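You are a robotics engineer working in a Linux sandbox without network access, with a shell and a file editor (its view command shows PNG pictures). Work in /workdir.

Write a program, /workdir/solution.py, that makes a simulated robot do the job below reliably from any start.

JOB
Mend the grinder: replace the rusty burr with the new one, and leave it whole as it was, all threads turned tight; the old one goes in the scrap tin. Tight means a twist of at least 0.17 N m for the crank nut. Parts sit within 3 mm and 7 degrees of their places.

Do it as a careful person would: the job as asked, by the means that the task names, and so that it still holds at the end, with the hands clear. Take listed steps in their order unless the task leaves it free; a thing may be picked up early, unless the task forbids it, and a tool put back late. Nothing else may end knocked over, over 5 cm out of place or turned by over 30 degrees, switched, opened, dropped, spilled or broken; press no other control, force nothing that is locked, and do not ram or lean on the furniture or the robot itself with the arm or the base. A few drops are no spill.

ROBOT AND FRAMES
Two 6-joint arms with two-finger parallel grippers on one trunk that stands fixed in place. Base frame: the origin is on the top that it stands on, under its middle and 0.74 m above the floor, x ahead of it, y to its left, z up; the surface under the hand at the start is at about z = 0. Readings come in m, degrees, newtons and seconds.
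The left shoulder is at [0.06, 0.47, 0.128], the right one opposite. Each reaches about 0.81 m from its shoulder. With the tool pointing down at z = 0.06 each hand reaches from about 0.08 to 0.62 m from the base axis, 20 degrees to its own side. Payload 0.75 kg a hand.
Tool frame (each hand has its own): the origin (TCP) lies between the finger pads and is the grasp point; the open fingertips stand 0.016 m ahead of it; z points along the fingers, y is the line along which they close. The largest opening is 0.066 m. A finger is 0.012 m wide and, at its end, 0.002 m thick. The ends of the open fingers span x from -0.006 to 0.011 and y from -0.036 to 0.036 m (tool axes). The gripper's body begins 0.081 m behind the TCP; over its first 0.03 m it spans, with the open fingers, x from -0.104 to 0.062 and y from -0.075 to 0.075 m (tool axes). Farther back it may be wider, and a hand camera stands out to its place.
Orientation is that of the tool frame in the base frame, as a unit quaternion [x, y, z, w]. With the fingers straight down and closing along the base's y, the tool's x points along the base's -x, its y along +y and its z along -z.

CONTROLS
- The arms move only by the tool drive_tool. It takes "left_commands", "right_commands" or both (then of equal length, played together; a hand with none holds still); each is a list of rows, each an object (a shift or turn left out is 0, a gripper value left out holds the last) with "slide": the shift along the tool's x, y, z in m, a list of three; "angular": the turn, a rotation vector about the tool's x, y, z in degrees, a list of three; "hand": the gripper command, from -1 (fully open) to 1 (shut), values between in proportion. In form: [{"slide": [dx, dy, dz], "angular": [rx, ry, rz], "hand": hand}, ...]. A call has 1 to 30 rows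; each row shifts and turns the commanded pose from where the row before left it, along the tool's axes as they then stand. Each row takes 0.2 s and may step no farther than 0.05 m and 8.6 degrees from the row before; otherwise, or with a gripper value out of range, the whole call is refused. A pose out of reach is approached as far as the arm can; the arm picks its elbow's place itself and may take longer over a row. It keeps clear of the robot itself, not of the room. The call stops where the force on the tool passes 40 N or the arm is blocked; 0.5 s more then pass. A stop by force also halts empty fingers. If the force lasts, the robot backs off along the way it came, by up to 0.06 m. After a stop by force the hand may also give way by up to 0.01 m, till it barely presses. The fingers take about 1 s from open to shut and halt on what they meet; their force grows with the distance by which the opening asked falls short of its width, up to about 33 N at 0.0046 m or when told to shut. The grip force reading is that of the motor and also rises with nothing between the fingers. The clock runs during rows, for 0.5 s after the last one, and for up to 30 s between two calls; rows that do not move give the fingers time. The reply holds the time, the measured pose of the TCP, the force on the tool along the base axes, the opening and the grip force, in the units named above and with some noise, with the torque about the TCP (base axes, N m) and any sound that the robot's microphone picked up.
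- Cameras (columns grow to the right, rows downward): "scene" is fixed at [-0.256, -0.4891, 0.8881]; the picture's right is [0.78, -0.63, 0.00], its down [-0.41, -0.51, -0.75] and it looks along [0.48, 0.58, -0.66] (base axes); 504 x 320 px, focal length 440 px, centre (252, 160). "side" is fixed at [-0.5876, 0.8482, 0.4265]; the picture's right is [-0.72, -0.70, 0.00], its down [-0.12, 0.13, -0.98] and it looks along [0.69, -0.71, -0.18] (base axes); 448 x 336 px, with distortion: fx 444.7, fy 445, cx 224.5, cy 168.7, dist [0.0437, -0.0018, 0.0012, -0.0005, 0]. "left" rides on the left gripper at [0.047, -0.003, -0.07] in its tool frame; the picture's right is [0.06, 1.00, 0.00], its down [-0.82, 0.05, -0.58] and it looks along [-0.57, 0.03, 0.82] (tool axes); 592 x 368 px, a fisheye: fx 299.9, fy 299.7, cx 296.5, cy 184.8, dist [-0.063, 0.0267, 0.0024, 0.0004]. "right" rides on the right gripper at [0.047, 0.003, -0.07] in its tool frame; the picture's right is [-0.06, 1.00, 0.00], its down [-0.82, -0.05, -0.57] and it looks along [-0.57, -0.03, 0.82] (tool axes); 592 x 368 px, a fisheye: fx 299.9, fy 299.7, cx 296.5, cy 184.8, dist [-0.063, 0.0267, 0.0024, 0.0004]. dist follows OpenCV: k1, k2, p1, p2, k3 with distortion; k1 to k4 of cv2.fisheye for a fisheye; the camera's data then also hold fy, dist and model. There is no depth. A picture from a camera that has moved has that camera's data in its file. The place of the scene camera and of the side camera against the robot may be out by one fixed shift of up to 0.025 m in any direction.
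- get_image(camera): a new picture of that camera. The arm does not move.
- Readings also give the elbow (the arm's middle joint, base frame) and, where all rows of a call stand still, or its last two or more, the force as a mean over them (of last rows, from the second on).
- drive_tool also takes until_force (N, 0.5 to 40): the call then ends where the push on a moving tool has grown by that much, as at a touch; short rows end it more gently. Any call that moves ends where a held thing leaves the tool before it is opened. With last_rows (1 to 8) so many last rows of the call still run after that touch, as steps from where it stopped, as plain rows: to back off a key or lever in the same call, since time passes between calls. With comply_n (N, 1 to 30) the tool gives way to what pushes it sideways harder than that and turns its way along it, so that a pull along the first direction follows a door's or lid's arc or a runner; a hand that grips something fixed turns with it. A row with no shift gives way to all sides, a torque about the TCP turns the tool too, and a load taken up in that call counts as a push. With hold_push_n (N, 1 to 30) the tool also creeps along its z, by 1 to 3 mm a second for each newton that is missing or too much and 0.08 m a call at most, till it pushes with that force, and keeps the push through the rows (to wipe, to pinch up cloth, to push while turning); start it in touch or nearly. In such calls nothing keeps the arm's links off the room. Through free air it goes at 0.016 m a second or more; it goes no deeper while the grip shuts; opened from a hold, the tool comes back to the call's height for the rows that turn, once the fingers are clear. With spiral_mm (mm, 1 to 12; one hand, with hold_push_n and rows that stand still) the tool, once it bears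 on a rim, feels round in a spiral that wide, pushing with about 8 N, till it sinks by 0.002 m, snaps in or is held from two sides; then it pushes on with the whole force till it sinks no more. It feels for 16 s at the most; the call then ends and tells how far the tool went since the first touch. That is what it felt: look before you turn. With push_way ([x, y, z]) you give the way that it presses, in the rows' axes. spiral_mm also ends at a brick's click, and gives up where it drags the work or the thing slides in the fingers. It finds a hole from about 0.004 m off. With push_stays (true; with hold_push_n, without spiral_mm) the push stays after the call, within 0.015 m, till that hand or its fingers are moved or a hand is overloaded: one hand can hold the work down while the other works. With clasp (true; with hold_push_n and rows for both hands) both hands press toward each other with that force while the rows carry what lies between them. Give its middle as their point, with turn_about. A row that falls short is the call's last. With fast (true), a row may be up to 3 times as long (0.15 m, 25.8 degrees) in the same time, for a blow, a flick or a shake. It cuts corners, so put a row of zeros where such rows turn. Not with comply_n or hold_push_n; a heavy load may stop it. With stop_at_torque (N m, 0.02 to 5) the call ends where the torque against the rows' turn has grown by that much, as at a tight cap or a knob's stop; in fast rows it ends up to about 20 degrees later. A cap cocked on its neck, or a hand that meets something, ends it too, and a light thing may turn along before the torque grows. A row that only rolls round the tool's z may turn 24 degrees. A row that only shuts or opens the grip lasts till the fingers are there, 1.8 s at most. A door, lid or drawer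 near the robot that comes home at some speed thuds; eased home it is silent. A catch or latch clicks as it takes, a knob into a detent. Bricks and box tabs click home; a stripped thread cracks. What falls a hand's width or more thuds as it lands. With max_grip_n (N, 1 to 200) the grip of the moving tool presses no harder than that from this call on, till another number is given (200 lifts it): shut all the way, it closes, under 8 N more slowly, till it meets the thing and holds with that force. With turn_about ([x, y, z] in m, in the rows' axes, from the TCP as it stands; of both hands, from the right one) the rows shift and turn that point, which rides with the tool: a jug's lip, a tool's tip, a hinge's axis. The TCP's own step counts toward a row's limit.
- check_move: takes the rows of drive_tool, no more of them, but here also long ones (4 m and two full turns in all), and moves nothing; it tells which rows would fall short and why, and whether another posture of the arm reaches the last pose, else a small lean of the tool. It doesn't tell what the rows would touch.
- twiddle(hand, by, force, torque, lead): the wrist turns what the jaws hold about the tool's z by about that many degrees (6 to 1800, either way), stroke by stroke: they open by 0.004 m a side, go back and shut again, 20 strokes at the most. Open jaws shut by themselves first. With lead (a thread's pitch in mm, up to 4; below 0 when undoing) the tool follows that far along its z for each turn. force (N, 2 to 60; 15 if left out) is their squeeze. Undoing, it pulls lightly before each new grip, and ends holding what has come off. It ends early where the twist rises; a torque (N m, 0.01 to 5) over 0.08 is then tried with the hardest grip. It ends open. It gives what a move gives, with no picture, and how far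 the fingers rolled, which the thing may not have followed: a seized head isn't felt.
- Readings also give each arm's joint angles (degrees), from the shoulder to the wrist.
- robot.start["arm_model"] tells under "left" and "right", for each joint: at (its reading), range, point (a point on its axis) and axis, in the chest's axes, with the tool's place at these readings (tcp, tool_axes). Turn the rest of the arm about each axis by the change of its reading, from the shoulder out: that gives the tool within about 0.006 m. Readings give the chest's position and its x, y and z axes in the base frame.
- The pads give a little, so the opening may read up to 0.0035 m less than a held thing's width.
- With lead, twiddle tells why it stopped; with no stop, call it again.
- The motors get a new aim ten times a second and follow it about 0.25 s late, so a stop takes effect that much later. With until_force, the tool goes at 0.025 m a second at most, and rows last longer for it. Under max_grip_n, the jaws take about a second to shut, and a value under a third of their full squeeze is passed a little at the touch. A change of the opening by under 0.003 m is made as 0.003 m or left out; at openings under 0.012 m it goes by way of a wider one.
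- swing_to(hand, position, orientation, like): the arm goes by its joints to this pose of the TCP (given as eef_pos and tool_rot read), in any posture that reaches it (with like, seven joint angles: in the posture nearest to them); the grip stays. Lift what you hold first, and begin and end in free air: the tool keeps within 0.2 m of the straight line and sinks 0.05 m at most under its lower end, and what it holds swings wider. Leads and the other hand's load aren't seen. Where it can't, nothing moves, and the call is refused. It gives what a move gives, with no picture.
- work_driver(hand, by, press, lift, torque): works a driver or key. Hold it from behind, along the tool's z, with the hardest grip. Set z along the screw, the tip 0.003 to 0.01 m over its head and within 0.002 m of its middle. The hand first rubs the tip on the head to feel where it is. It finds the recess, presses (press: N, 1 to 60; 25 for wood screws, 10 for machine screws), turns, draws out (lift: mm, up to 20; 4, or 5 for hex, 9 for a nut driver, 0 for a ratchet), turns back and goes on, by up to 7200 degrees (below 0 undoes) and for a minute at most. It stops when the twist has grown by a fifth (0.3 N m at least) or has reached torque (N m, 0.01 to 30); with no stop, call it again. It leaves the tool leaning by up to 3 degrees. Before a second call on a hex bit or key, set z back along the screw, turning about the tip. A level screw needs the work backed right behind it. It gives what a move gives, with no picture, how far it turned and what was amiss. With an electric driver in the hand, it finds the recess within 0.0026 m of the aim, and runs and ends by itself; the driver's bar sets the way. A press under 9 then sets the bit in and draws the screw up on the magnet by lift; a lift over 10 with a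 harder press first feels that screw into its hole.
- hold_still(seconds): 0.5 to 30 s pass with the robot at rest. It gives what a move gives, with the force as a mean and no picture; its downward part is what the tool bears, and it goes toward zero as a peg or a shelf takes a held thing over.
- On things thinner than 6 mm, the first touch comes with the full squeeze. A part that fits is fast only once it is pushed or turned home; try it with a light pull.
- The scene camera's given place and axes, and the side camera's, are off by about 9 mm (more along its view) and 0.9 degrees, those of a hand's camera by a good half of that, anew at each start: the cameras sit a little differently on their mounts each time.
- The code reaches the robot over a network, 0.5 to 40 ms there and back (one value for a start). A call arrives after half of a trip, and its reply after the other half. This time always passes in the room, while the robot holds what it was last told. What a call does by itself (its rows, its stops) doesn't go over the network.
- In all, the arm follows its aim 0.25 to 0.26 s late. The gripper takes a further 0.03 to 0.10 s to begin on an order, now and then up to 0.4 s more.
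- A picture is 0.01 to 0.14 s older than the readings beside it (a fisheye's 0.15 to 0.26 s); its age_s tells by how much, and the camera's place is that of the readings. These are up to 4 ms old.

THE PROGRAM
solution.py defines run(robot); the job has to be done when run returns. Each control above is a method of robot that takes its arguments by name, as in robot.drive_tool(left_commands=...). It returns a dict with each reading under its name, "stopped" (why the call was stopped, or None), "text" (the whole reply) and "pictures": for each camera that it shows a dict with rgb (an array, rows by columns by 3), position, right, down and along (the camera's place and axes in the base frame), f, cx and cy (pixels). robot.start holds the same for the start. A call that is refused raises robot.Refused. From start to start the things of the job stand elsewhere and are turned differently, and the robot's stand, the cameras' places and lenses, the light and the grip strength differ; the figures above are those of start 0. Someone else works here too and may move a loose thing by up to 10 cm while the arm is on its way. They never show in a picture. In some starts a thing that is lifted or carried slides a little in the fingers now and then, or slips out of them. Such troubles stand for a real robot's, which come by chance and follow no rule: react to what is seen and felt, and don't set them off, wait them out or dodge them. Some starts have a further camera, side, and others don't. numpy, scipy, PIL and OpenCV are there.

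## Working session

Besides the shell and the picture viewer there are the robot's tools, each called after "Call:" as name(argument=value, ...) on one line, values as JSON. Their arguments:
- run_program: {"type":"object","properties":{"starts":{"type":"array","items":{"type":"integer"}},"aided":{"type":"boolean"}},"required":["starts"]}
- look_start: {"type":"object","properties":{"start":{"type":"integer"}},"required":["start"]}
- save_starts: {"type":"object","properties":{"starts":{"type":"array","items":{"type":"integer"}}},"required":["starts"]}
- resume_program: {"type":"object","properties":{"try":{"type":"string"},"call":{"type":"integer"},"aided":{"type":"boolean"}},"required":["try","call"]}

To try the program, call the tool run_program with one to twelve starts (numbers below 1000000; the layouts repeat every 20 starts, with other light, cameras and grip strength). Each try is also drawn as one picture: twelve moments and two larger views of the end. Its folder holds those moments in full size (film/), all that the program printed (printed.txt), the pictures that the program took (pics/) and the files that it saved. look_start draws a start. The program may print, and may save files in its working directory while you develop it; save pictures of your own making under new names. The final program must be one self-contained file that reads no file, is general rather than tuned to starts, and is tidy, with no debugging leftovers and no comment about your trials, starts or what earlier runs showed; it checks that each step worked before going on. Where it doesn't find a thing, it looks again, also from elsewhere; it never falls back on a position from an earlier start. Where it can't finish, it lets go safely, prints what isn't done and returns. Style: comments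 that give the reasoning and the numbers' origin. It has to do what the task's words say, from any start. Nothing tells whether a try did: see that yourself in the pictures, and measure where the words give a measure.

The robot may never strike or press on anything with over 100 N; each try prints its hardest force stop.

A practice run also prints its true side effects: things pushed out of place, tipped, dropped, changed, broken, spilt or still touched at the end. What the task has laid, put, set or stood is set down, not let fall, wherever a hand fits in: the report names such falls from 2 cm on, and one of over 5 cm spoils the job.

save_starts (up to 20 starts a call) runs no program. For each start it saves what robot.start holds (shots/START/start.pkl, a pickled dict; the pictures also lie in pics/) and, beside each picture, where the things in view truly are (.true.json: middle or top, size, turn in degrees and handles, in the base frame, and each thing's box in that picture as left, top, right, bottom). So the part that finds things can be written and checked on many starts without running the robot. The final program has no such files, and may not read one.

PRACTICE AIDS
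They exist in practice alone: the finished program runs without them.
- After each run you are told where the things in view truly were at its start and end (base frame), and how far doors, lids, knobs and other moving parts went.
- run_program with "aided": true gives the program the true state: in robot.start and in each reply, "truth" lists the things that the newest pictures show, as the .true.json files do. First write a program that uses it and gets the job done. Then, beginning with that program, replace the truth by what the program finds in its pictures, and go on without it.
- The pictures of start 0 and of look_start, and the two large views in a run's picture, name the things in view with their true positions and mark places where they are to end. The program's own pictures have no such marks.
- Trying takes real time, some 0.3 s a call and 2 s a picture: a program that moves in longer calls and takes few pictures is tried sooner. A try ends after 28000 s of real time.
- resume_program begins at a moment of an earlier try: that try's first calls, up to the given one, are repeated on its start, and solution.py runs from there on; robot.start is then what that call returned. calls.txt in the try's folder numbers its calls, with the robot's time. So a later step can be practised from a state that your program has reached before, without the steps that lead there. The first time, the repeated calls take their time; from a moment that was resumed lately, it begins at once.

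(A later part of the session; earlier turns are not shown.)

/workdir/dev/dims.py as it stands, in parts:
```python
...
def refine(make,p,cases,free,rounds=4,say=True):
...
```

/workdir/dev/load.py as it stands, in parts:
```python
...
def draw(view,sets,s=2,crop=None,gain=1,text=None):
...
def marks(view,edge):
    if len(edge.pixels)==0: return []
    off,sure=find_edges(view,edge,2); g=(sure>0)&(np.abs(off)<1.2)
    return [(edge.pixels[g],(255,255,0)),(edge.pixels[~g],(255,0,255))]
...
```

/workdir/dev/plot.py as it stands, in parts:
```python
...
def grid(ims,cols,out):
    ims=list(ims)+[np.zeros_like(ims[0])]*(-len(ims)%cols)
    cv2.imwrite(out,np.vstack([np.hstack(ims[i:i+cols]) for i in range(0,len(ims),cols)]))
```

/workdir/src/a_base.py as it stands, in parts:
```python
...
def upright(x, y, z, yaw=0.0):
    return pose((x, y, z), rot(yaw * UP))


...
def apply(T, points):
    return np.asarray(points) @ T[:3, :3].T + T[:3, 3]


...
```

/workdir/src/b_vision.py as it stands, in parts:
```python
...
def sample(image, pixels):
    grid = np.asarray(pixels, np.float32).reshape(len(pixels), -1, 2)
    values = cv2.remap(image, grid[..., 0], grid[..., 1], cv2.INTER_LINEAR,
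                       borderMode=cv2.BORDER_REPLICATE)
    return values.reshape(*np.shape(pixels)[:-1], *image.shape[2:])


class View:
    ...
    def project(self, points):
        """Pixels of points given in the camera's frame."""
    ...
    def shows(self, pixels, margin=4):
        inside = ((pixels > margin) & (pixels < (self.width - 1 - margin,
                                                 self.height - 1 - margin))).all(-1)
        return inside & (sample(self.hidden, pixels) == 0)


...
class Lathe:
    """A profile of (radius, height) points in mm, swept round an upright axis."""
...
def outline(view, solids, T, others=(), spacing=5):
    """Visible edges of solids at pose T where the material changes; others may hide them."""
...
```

View /workdir/v/a.png

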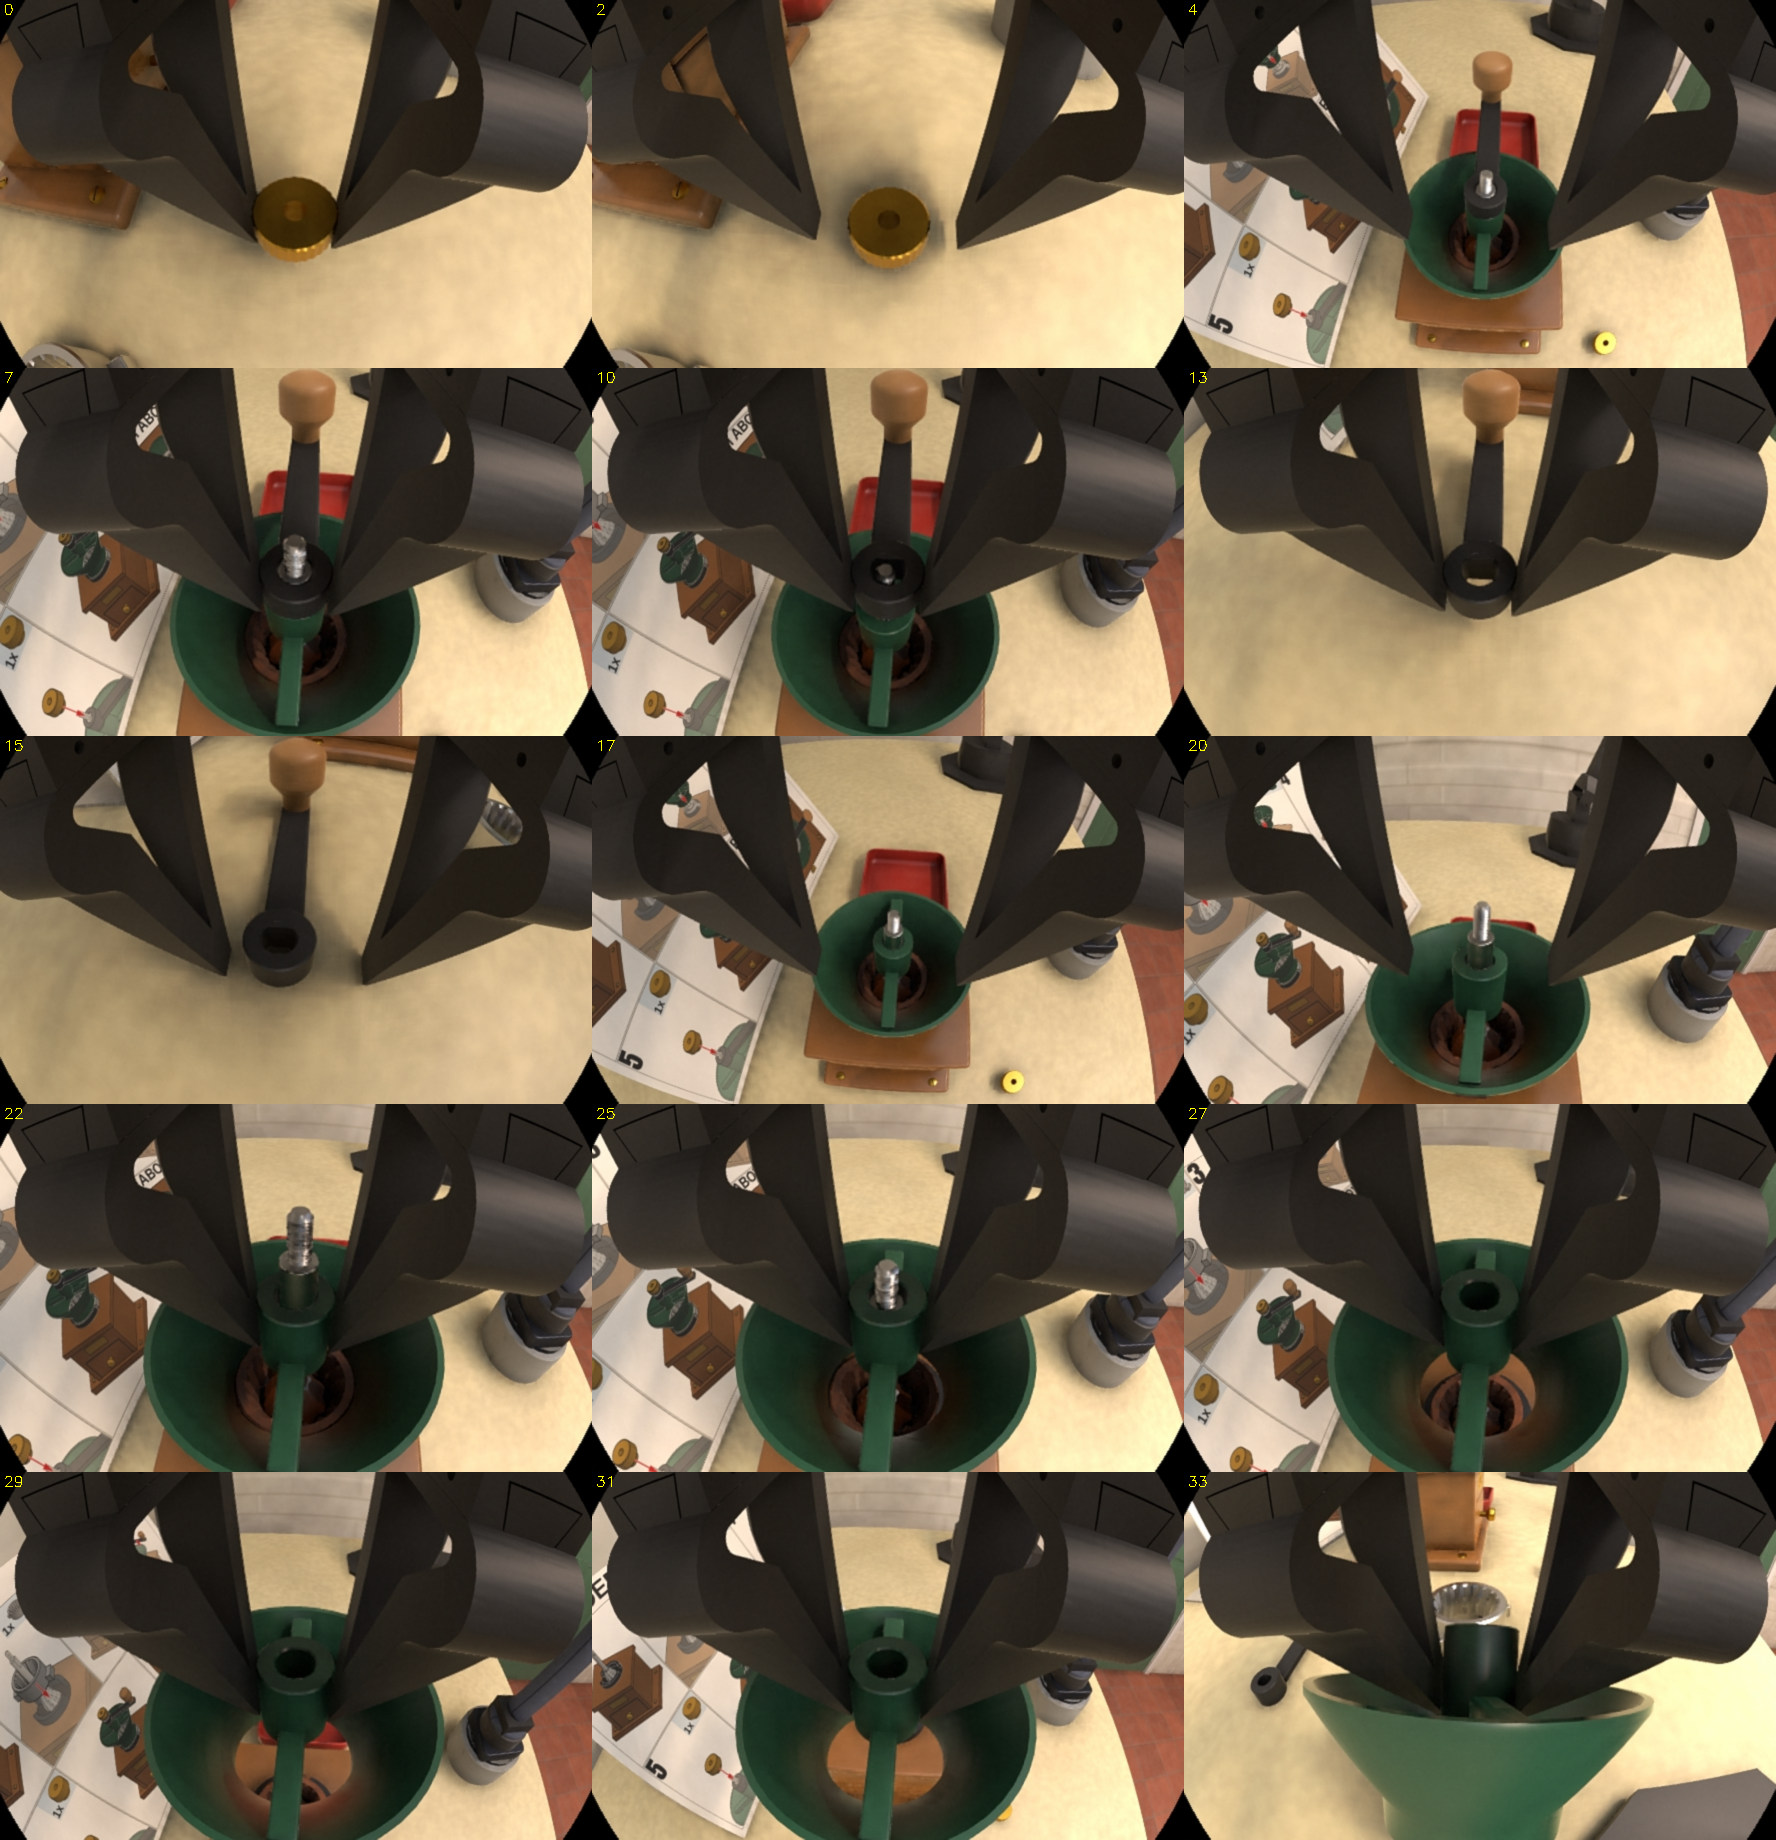

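```bash
cd /workdir; cut -c1-260 runs/010_start0/out.txt | sed -n 20,200p; sed -n 1,200p runs/010_start0/solution.py | tail -50
```

```text
[101] above 152.4 [-0.97 -2.37 16.57 -0.49 -0.34 -0.24] -61 0.0211 [1.3 0.8 1.8] None
[104] down 155.7 [-0.6  -2.42 -1.84 -0.36 -0.16 -0.2 ] -61 0.0211 [-5.6  0.5 20.3] None
[105] truth [('grinder crank', ([0.299, 0.285, 0.02], -90.0, 0))]
[110] truth [('grinder crank', ([0.299, 0.285, 0.02], -90.0, 0))]
[114] obs [-0.19  0.31 -0.65 -0.26  0.02 -0.1 ] 0.96 261
[117] obs [ 0.25 -0.09  0.54 -0.07  0.29 -0.52] 0.89 156
[120] obs [-0.22 -0.06  0.12  0.19 -0.75  0.37] 0.9 192
[123] obs [ 0.12 -0.24 -0.5  -0.06  0.48 -0.55] 0.84 181
[127] obs [ 0.31  0.1   0.38  0.3   0.29 -0.32] 0.77 133
[136] shut 187.5 [ 0.57 -1.03  0.07 -0.45  0.07 -0.27] -31 0.0216 [-1.1 -2.1 -0.5] None
[138] CHECKPOINT hopper_held
[139] lift 189.6 [-0.45 -0.5  -1.39  0.06  0.05 -0.01] -31 0.0216 [ 0.6  1.1 -7.9] None
[140] truth [('rusty burr', ([0.245, 0.1, 0.108], -90.0, 0)), ('grinder hopper', ([0.245, 0.101, 0.142], -90.0, 1))]
[141] lift 190.8 [-0.32 -0.7  -2.92  0.22  0.06 -0.01] -30 0.0216 [ 1.5 -0.3 -7.8] None
[142] truth [('rusty burr', ([0.245, 0.1, 0.108], -90.0, 0)), ('grinder hopper', ([0.245, 0.101, 0.145], -90.0, 1))]
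[143] lift 192.3 [-0.52 -0.72 -3.84  0.52  0.23 -0.15] -30 0.0216 [ 1.  -3.9 -8.9] None
[144] truth [('rusty burr', ([0.245, 0.1, 0.108], -90.0, 0)), ('grinder hopper', ([0.245, 0.101, 0.154], -90.0, 1))]
[145] lift 194.3 [ 0.32 -0.38 -4.03  0.68  0.24  0.06] -30 0.0216 [ 0.3 -3.4 -8.9] None
[146] truth [('rusty burr', ([0.245, 0.1, 0.108], -90.0, 0)), ('grinder hopper', ([0.245, 0.101, 0.169], -90.0, 1))]
[147] lift 196.2 [ 0.26  0.9  -4.54  0.88  0.2   0.16] -30 0.0216 [-0.6 -0.3 -7.4] None
[148] truth [('rusty burr', ([0.245, 0.1, 0.108], -90.0, 0)), ('grinder hopper', ([0.245, 0.102, 0.183], -89.0, 1))]
[149] lift 198.6 [ 0.65 -0.34 -2.97  0.41  0.04 -0.11] -30 0.0216 [-0.5 -0.2 -7.2] None
[150] truth [('rusty burr', ([0.245, 0.1, 0.108], -90.0, 0)), ('grinder hopper', ([0.245, 0.101, 0.205], -90.0, 1))]
[151] lift 201.3 [ 0.3  -0.08 -1.97  0.32  0.16 -0.12] -29 0.0216 [-4.7  6.5 -7.2] None
[152] truth [('rusty burr', ([0.245, 0.1, 0.108], -90.0, 0)), ('grinder hopper', ([0.245, 0.1, 0.236], -90.0, 1))]
[160] above 211.9 [ 1.59 -1.97 16.22 -0.44 -0.38  0.36] -60 0.0214 [ 2.5 -1.2  2.3] None
[163] down 215.2 [  0.55 -10.08   1.41  -2.42  -0.37   0.  ] -62 0.0212 [-7.2 -1.  26.9] None
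[164] truth [('grinder hopper', ([0.171, 0.36, 0.042], -74.0, 43))]
[169] truth [('grinder hopper', ([0.171, 0.366, 0.042], -75.0, 34))]
[173] obs [ 0.14  0.21 -0.25 -0.25 -0.04  0.64] 0.84 185
[176] obs [-0.53 -0.35  0.23 -0.14 -0.17  0.05] 0.9 165
[179] obs [ 0.19 -0.04  0.37 -0.02 -0.22  0.08] 0.82 163
[182] obs [ 0.2   0.57 -0.36 -0.21 -0.61  0.14] 0.69 174
[185] obs [ 0.23  0.25  0.72  0.51 -0.26 -0.04] 0.71 154
[188] obs [-0.29 -0.81  0.    0.01  0.56  0.19] 0.73 176
[191] obs [ 0.07  0.15 -0.13  0.16  0.15 -0.17] 0.7 194
[191] CHECKPOINT bare
import sys; sys.path.insert(0,'/workdir/dev')
from exp import *
def run(robot):
    R=Log(robot)
    try: main(R)
    finally: R.save()
def main(R):
    say=R.say
    h,G=R.restore('009_start0','nutoff'); g=G[:3,3]; side=h.side; H=-90*DEG
    def tr(*names):
        r=R.get_image(camera=side); say('truth',[(n,truth(r,n)) for n in names])
    def st(n,T): say(n,h.reply['t'],mmdeg(gap(T,h.T)),round(h.q[5]/DEG),h.width,h.force,h.reply['stopped'])
    def at(x,y,z,hd=H,lean=0): return pose([x,y,z],downward(hd,lean))
    def put(x,y,z,top,name,hd=H,lean=0,w=0.045):
        h.line(at(x,y,top,hd,lean),0.02); h.line(at(x,y,z+0.015,hd,lean),0.015); T=at(x,y,z,hd,lean); st('above',T); h.look()
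        h.line(at(x,y,z-0.007,hd,lean),0.003); st('down',T); tr(name); h.jaws(w); h.look(); h.line(raised(h.T,0.05),0.01); tr(name); h.line(at(x,y,top,hd,lean),0.02)
    put(0.11,0.17,0.018,0.25,'crank nut')
    S=BODY+HOPPER+CRANK
    h.line(at(g[0],g[1]+.04,.24),0.02); observe(h,G,S,say=say)
    h.line(at(g[0],g[1]+.0,.215),0.01); observe(h,G,S,say=say)
    T=at(g[0],g[1],.186); h.line(T,0.008); observe(h,G,S,say=say); h.settle(T); h.jaws(0); st('shut',T); h.look()
    R.check('crank_held',(h,G))
    for dz in (0.005,0.01,0.015,0.02,0.035):
        h.line(raised(T,dz),0.003); st('lift',raised(T,dz)); tr('grinder crank','grinder hopper')
    h.line(raised(T,0.07))
    put(0.30,0.33,0.017,0.26,'grinder crank')
    S=BODY+HOPPER
    h.line(at(g[0],g[1]+.04,.24),0.02); observe(h,G,S,say=say)
    h.line(at(g[0],g[1]+.0,.215),0.01); observe(h,G,S,say=say)
    h.line(at(g[0],g[1],.20,H+45*DEG),0.01); observe(h,G,S,say=say)
    h.line(at(g[0],g[1]+0.02,.20,H,20*DEG),0.01); observe(h,G,S,say=say)
    T=at(g[0],g[1],.166,H,10*DEG); h.line(raised(T,0.03)); h.line(T,0.008); observe(h,G,S,say=say); h.settle(T); h.jaws(0); st('shut',T); h.look()
    R.check('hopper_held',(h,G))
    for dz in (0.005,0.01,0.02,0.035,0.05,0.07,0.10):
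        h.line(raised(T,dz),0.003); st('lift',raised(T,dz)); tr('rusty burr','grinder hopper')
    h.line(at(g[0],g[1]+0.05,.27,H,10*DEG)); h.look()
    h.line(at(g[0],g[1]+0.10,.27,H,10*DEG)); h.look()
    put(0.17,0.36,0.059,0.27,'grinder hopper',H,10*DEG,0.066)
    S=BODY
    for T in (at(g[0],g[1]+.07,.24),at(g[0],g[1],.22),at(g[0],g[1],.17),at(g[0],g[1],.15,H+45*DEG),at(g[0],g[1],.15,H+90*DEG),at(g[0],g[1],.14),at(g[0],g[1]+.03,.14,H,20*DEG)):
        h.line(T,0.015); observe(h,G,S,say=say)
    R.check('bare',(h,G))
```

```bash
cd /workdir; cat > /tmp/a.py <<'E'
import sys; sys.path.insert(0,'/workdir/dev')
from dims import *
V,eye,G=pickle.load(open('/tmp/V.pkl','rb'))
def make(p):
    new=[Lathe("steel",[(p['r'],p['ch']),(p['r'],119),(p['ri'],119)],rims=[0,1,2]),Lathe("mirror",[(25,97),(25,p['ch'])],rims=[]),Lathe("mirror",[(p['ri'],119),(p['rb'],97)],rims=[])]+[Box('steel',(-p['ew'],p['ew']),y,(p['ez']-1,p['ez'])) for y in ((24,p['er']),(-p['er'],-24))]+[Box('mirror',(-p['ew'],p['ew']),y,(97,p['ez']-1)) for y in ((24,p['er']),(-p['er'],-24))]
    body=[Box("wood", (-p['w'], p['w']), (-p['w'], p['w']), (p['wl'], 97)),
    Box("wood", (-p['b'], p['b']), (-p['b'], p['b']), (10, p['wl'])),
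    Box("wood", (-p['fx'], p['fx']), (-p['fy'], p['fy']), (0, p['fz']))]
    seat=[Lathe("black", [(p['sr'], 97), (p['sr'], p['sz']), (26, p['sz'])], rims=[0, 1]),Lathe('mirror',[(5,97),(5,180),(3,180),(3,194),(0,194)],rims=[])]
    hop=[Lathe("green", [(p['h0'], 107), (p['h0'], p['hz']), (p['hr'], p['ht']-1), (p['hr'], p['ht']), (47.7, p['ht']), (p['hi'], p['hj'])], rims=[0, 2, 3,5]),
    Lathe("green", [(p['hb'], 138), (p['hb'], 169), (5.6, 169)], rims=[0, 1]),
    Box("green", (-p['sw'], p['sw']), (-44, 44), (142, p['st']))]
    return dict(new=new,body=body+seat,hop=hop,bh=body+seat+hop)
p=dict(w=60.2,wl=89.2,b=54.5,fx=60.8,fy=77,fz=10,sr=32,sz=106.5,ew=8,er=32,ez=106,r=25,ri=20.5,rb=16,ch=118,h0=29.1,hz=119.5,hr=50.2,ht=152,hi=25.5,hj=119.5,hb=10.9,sw=3.5,st=147)
tight=[.0015]*3+[.5*DEG]*3
cs=[[V['012_start0'][i][0],inv(V['012_start0'][i][0].T)@upright(.186,.257,-.097,(46+90)*DEG),[],(0,0,.11),[.002,.002,.0007]+[.5*DEG]*3,'new'] for i in range(19,25)]
refine(make,p,cs,['r','ri','ch','ez','ew','er'])
refine(make,p,cs,['ri','ch','ez','ew','er'])
cs=[[V['014_start0'][i][0],inv(V['014_start0'][i][0].T)@G,[],(0,0,.1),tight,'body'] for i in range(12,19)]
p=refine(make,p,cs,['wl','b','fx','fy','sr','sz'])
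cs=[[V['010_start0'][i][0],inv(V['010_start0'][i][0].T)@G,[],(0,0,.1),tight,'bh'] for i in range(17,22)]
p=refine(make,p,cs,['hr','ht','hi','hj','sw'])
ims=[]
for c in cs:
    v,T,_,pv,sp,key=c; S=make(p)[key]
    f=fit(v,lambda T:outline(v,S,T,[],3),T,sp,pivot=pv); e=outline(v,S,f.T,[],3)
    ims.append(draw(v,marks(v,e),s=2,crop=(150,100,450,368)))
grid(ims,3,'/workdir/v/a.png')
# colours of the rusty burr's top ring, wood top, etc.
for r,idx in (('012_start0',range(12,19)),):
  for i in idx:
    v=V[r][i][0]; a=np.linspace(0,6.28,60); T=inv(v.T)@G
    for n,rad,z in (('rust',.0228,.119),('wood',.045,.097)):
        px=v.project(apply(T,np.c_[rad*np.cos(a),rad*np.sin(a),0*a+z])); c=sample(v.colour,px[v.shows(px)])
        print(i,n,np.percentile(c,[15,50,85],axis=0).T.ravel())
E
python3 /tmp/a.py | sed 's/np.float64//g'
```

```text
{'r': ((24.88), (0.06)), 'ri': ((20.59), (0.05)), 'ch': ((118.4), (0.11)), 'ez': ((106.01), (0.22)), 'ew': ((8.44), (0.05)), 'er': ((32.1), (0.08))} [(0.96), (0.89), (0.84), (0.85), (0.83), (0.65)]
{'ri': ((20.66), (0.03)), 'ch': ((118.32), (0.11)), 'ez': ((106.01), (0.23)), 'ew': ((8.47), (0.05)), 'er': ((32.25), (0.06))} [(0.93), (0.87), (0.83), (0.85), (0.81), (0.64)]
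{'wl': ((88.53), (0.36)), 'b': ((54.5), (0.09)), 'fx': ((61.68), (0.23)), 'fy': ((76.71), (0.34)), 'sr': ((31.85), (0.04)), 'sz': ((107.78), (0.12))} [(0.94), (0.98), (0.92), (0.88), (0.86), (0.88), (0.87)]
{'hr': ((50.44), (0.09)), 'ht': ((151.88), (0.18)), 'hi': ((25.49), (0.18)), 'hj': ((117.58), (0.7)), 'sw': ((4.02), (0.05))} [(0.9), (0.84), (0.86), (0.78), (0.7)]
12 rust [0.41 0.44 0.5  0.28 0.32 0.35 4.23 4.37 4.43]
12 wood [0.36 0.38 0.41 0.39 0.45 0.5  4.39 4.52 4.6 ]
13 rust [0.42 0.47 0.51 0.27 0.32 0.37 4.28 4.41 4.46]
13 wood [0.31 0.38 0.42 0.27 0.45 0.55 4.42 4.56 4.72]
14 rust [0.4  0.47 0.51 0.31 0.35 0.38 3.96 4.13 4.28]
14 wood [0.33 0.37 0.41 0.35 0.44 0.52 4.19 4.45 4.57]
15 rust [0.42 0.48 0.51 0.31 0.35 0.38 4.15 4.32 4.39]
15 wood [0.34 0.39 0.41 0.39 0.46 0.51 4.38 4.5  4.56]
16 rust [0.45 0.48 0.51 0.33 0.36 0.39 4.24 4.34 4.4 ]
16 wood [0.35 0.39 0.41 0.38 0.45 0.51 4.41 4.51 4.58]
17 rust [0.39 0.45 0.5  0.27 0.32 0.37 3.82 4.15 4.31]
17 wood [0.3  0.37 0.41 0.31 0.42 0.49 4.24 4.51 4.6 ]
18 rust [0.42 0.47 0.5  0.31 0.34 0.39 4.04 4.18 4.33]
18 wood [0.36 0.38 0.42 0.28 0.45 0.53 3.88 4.3  4.52]
```

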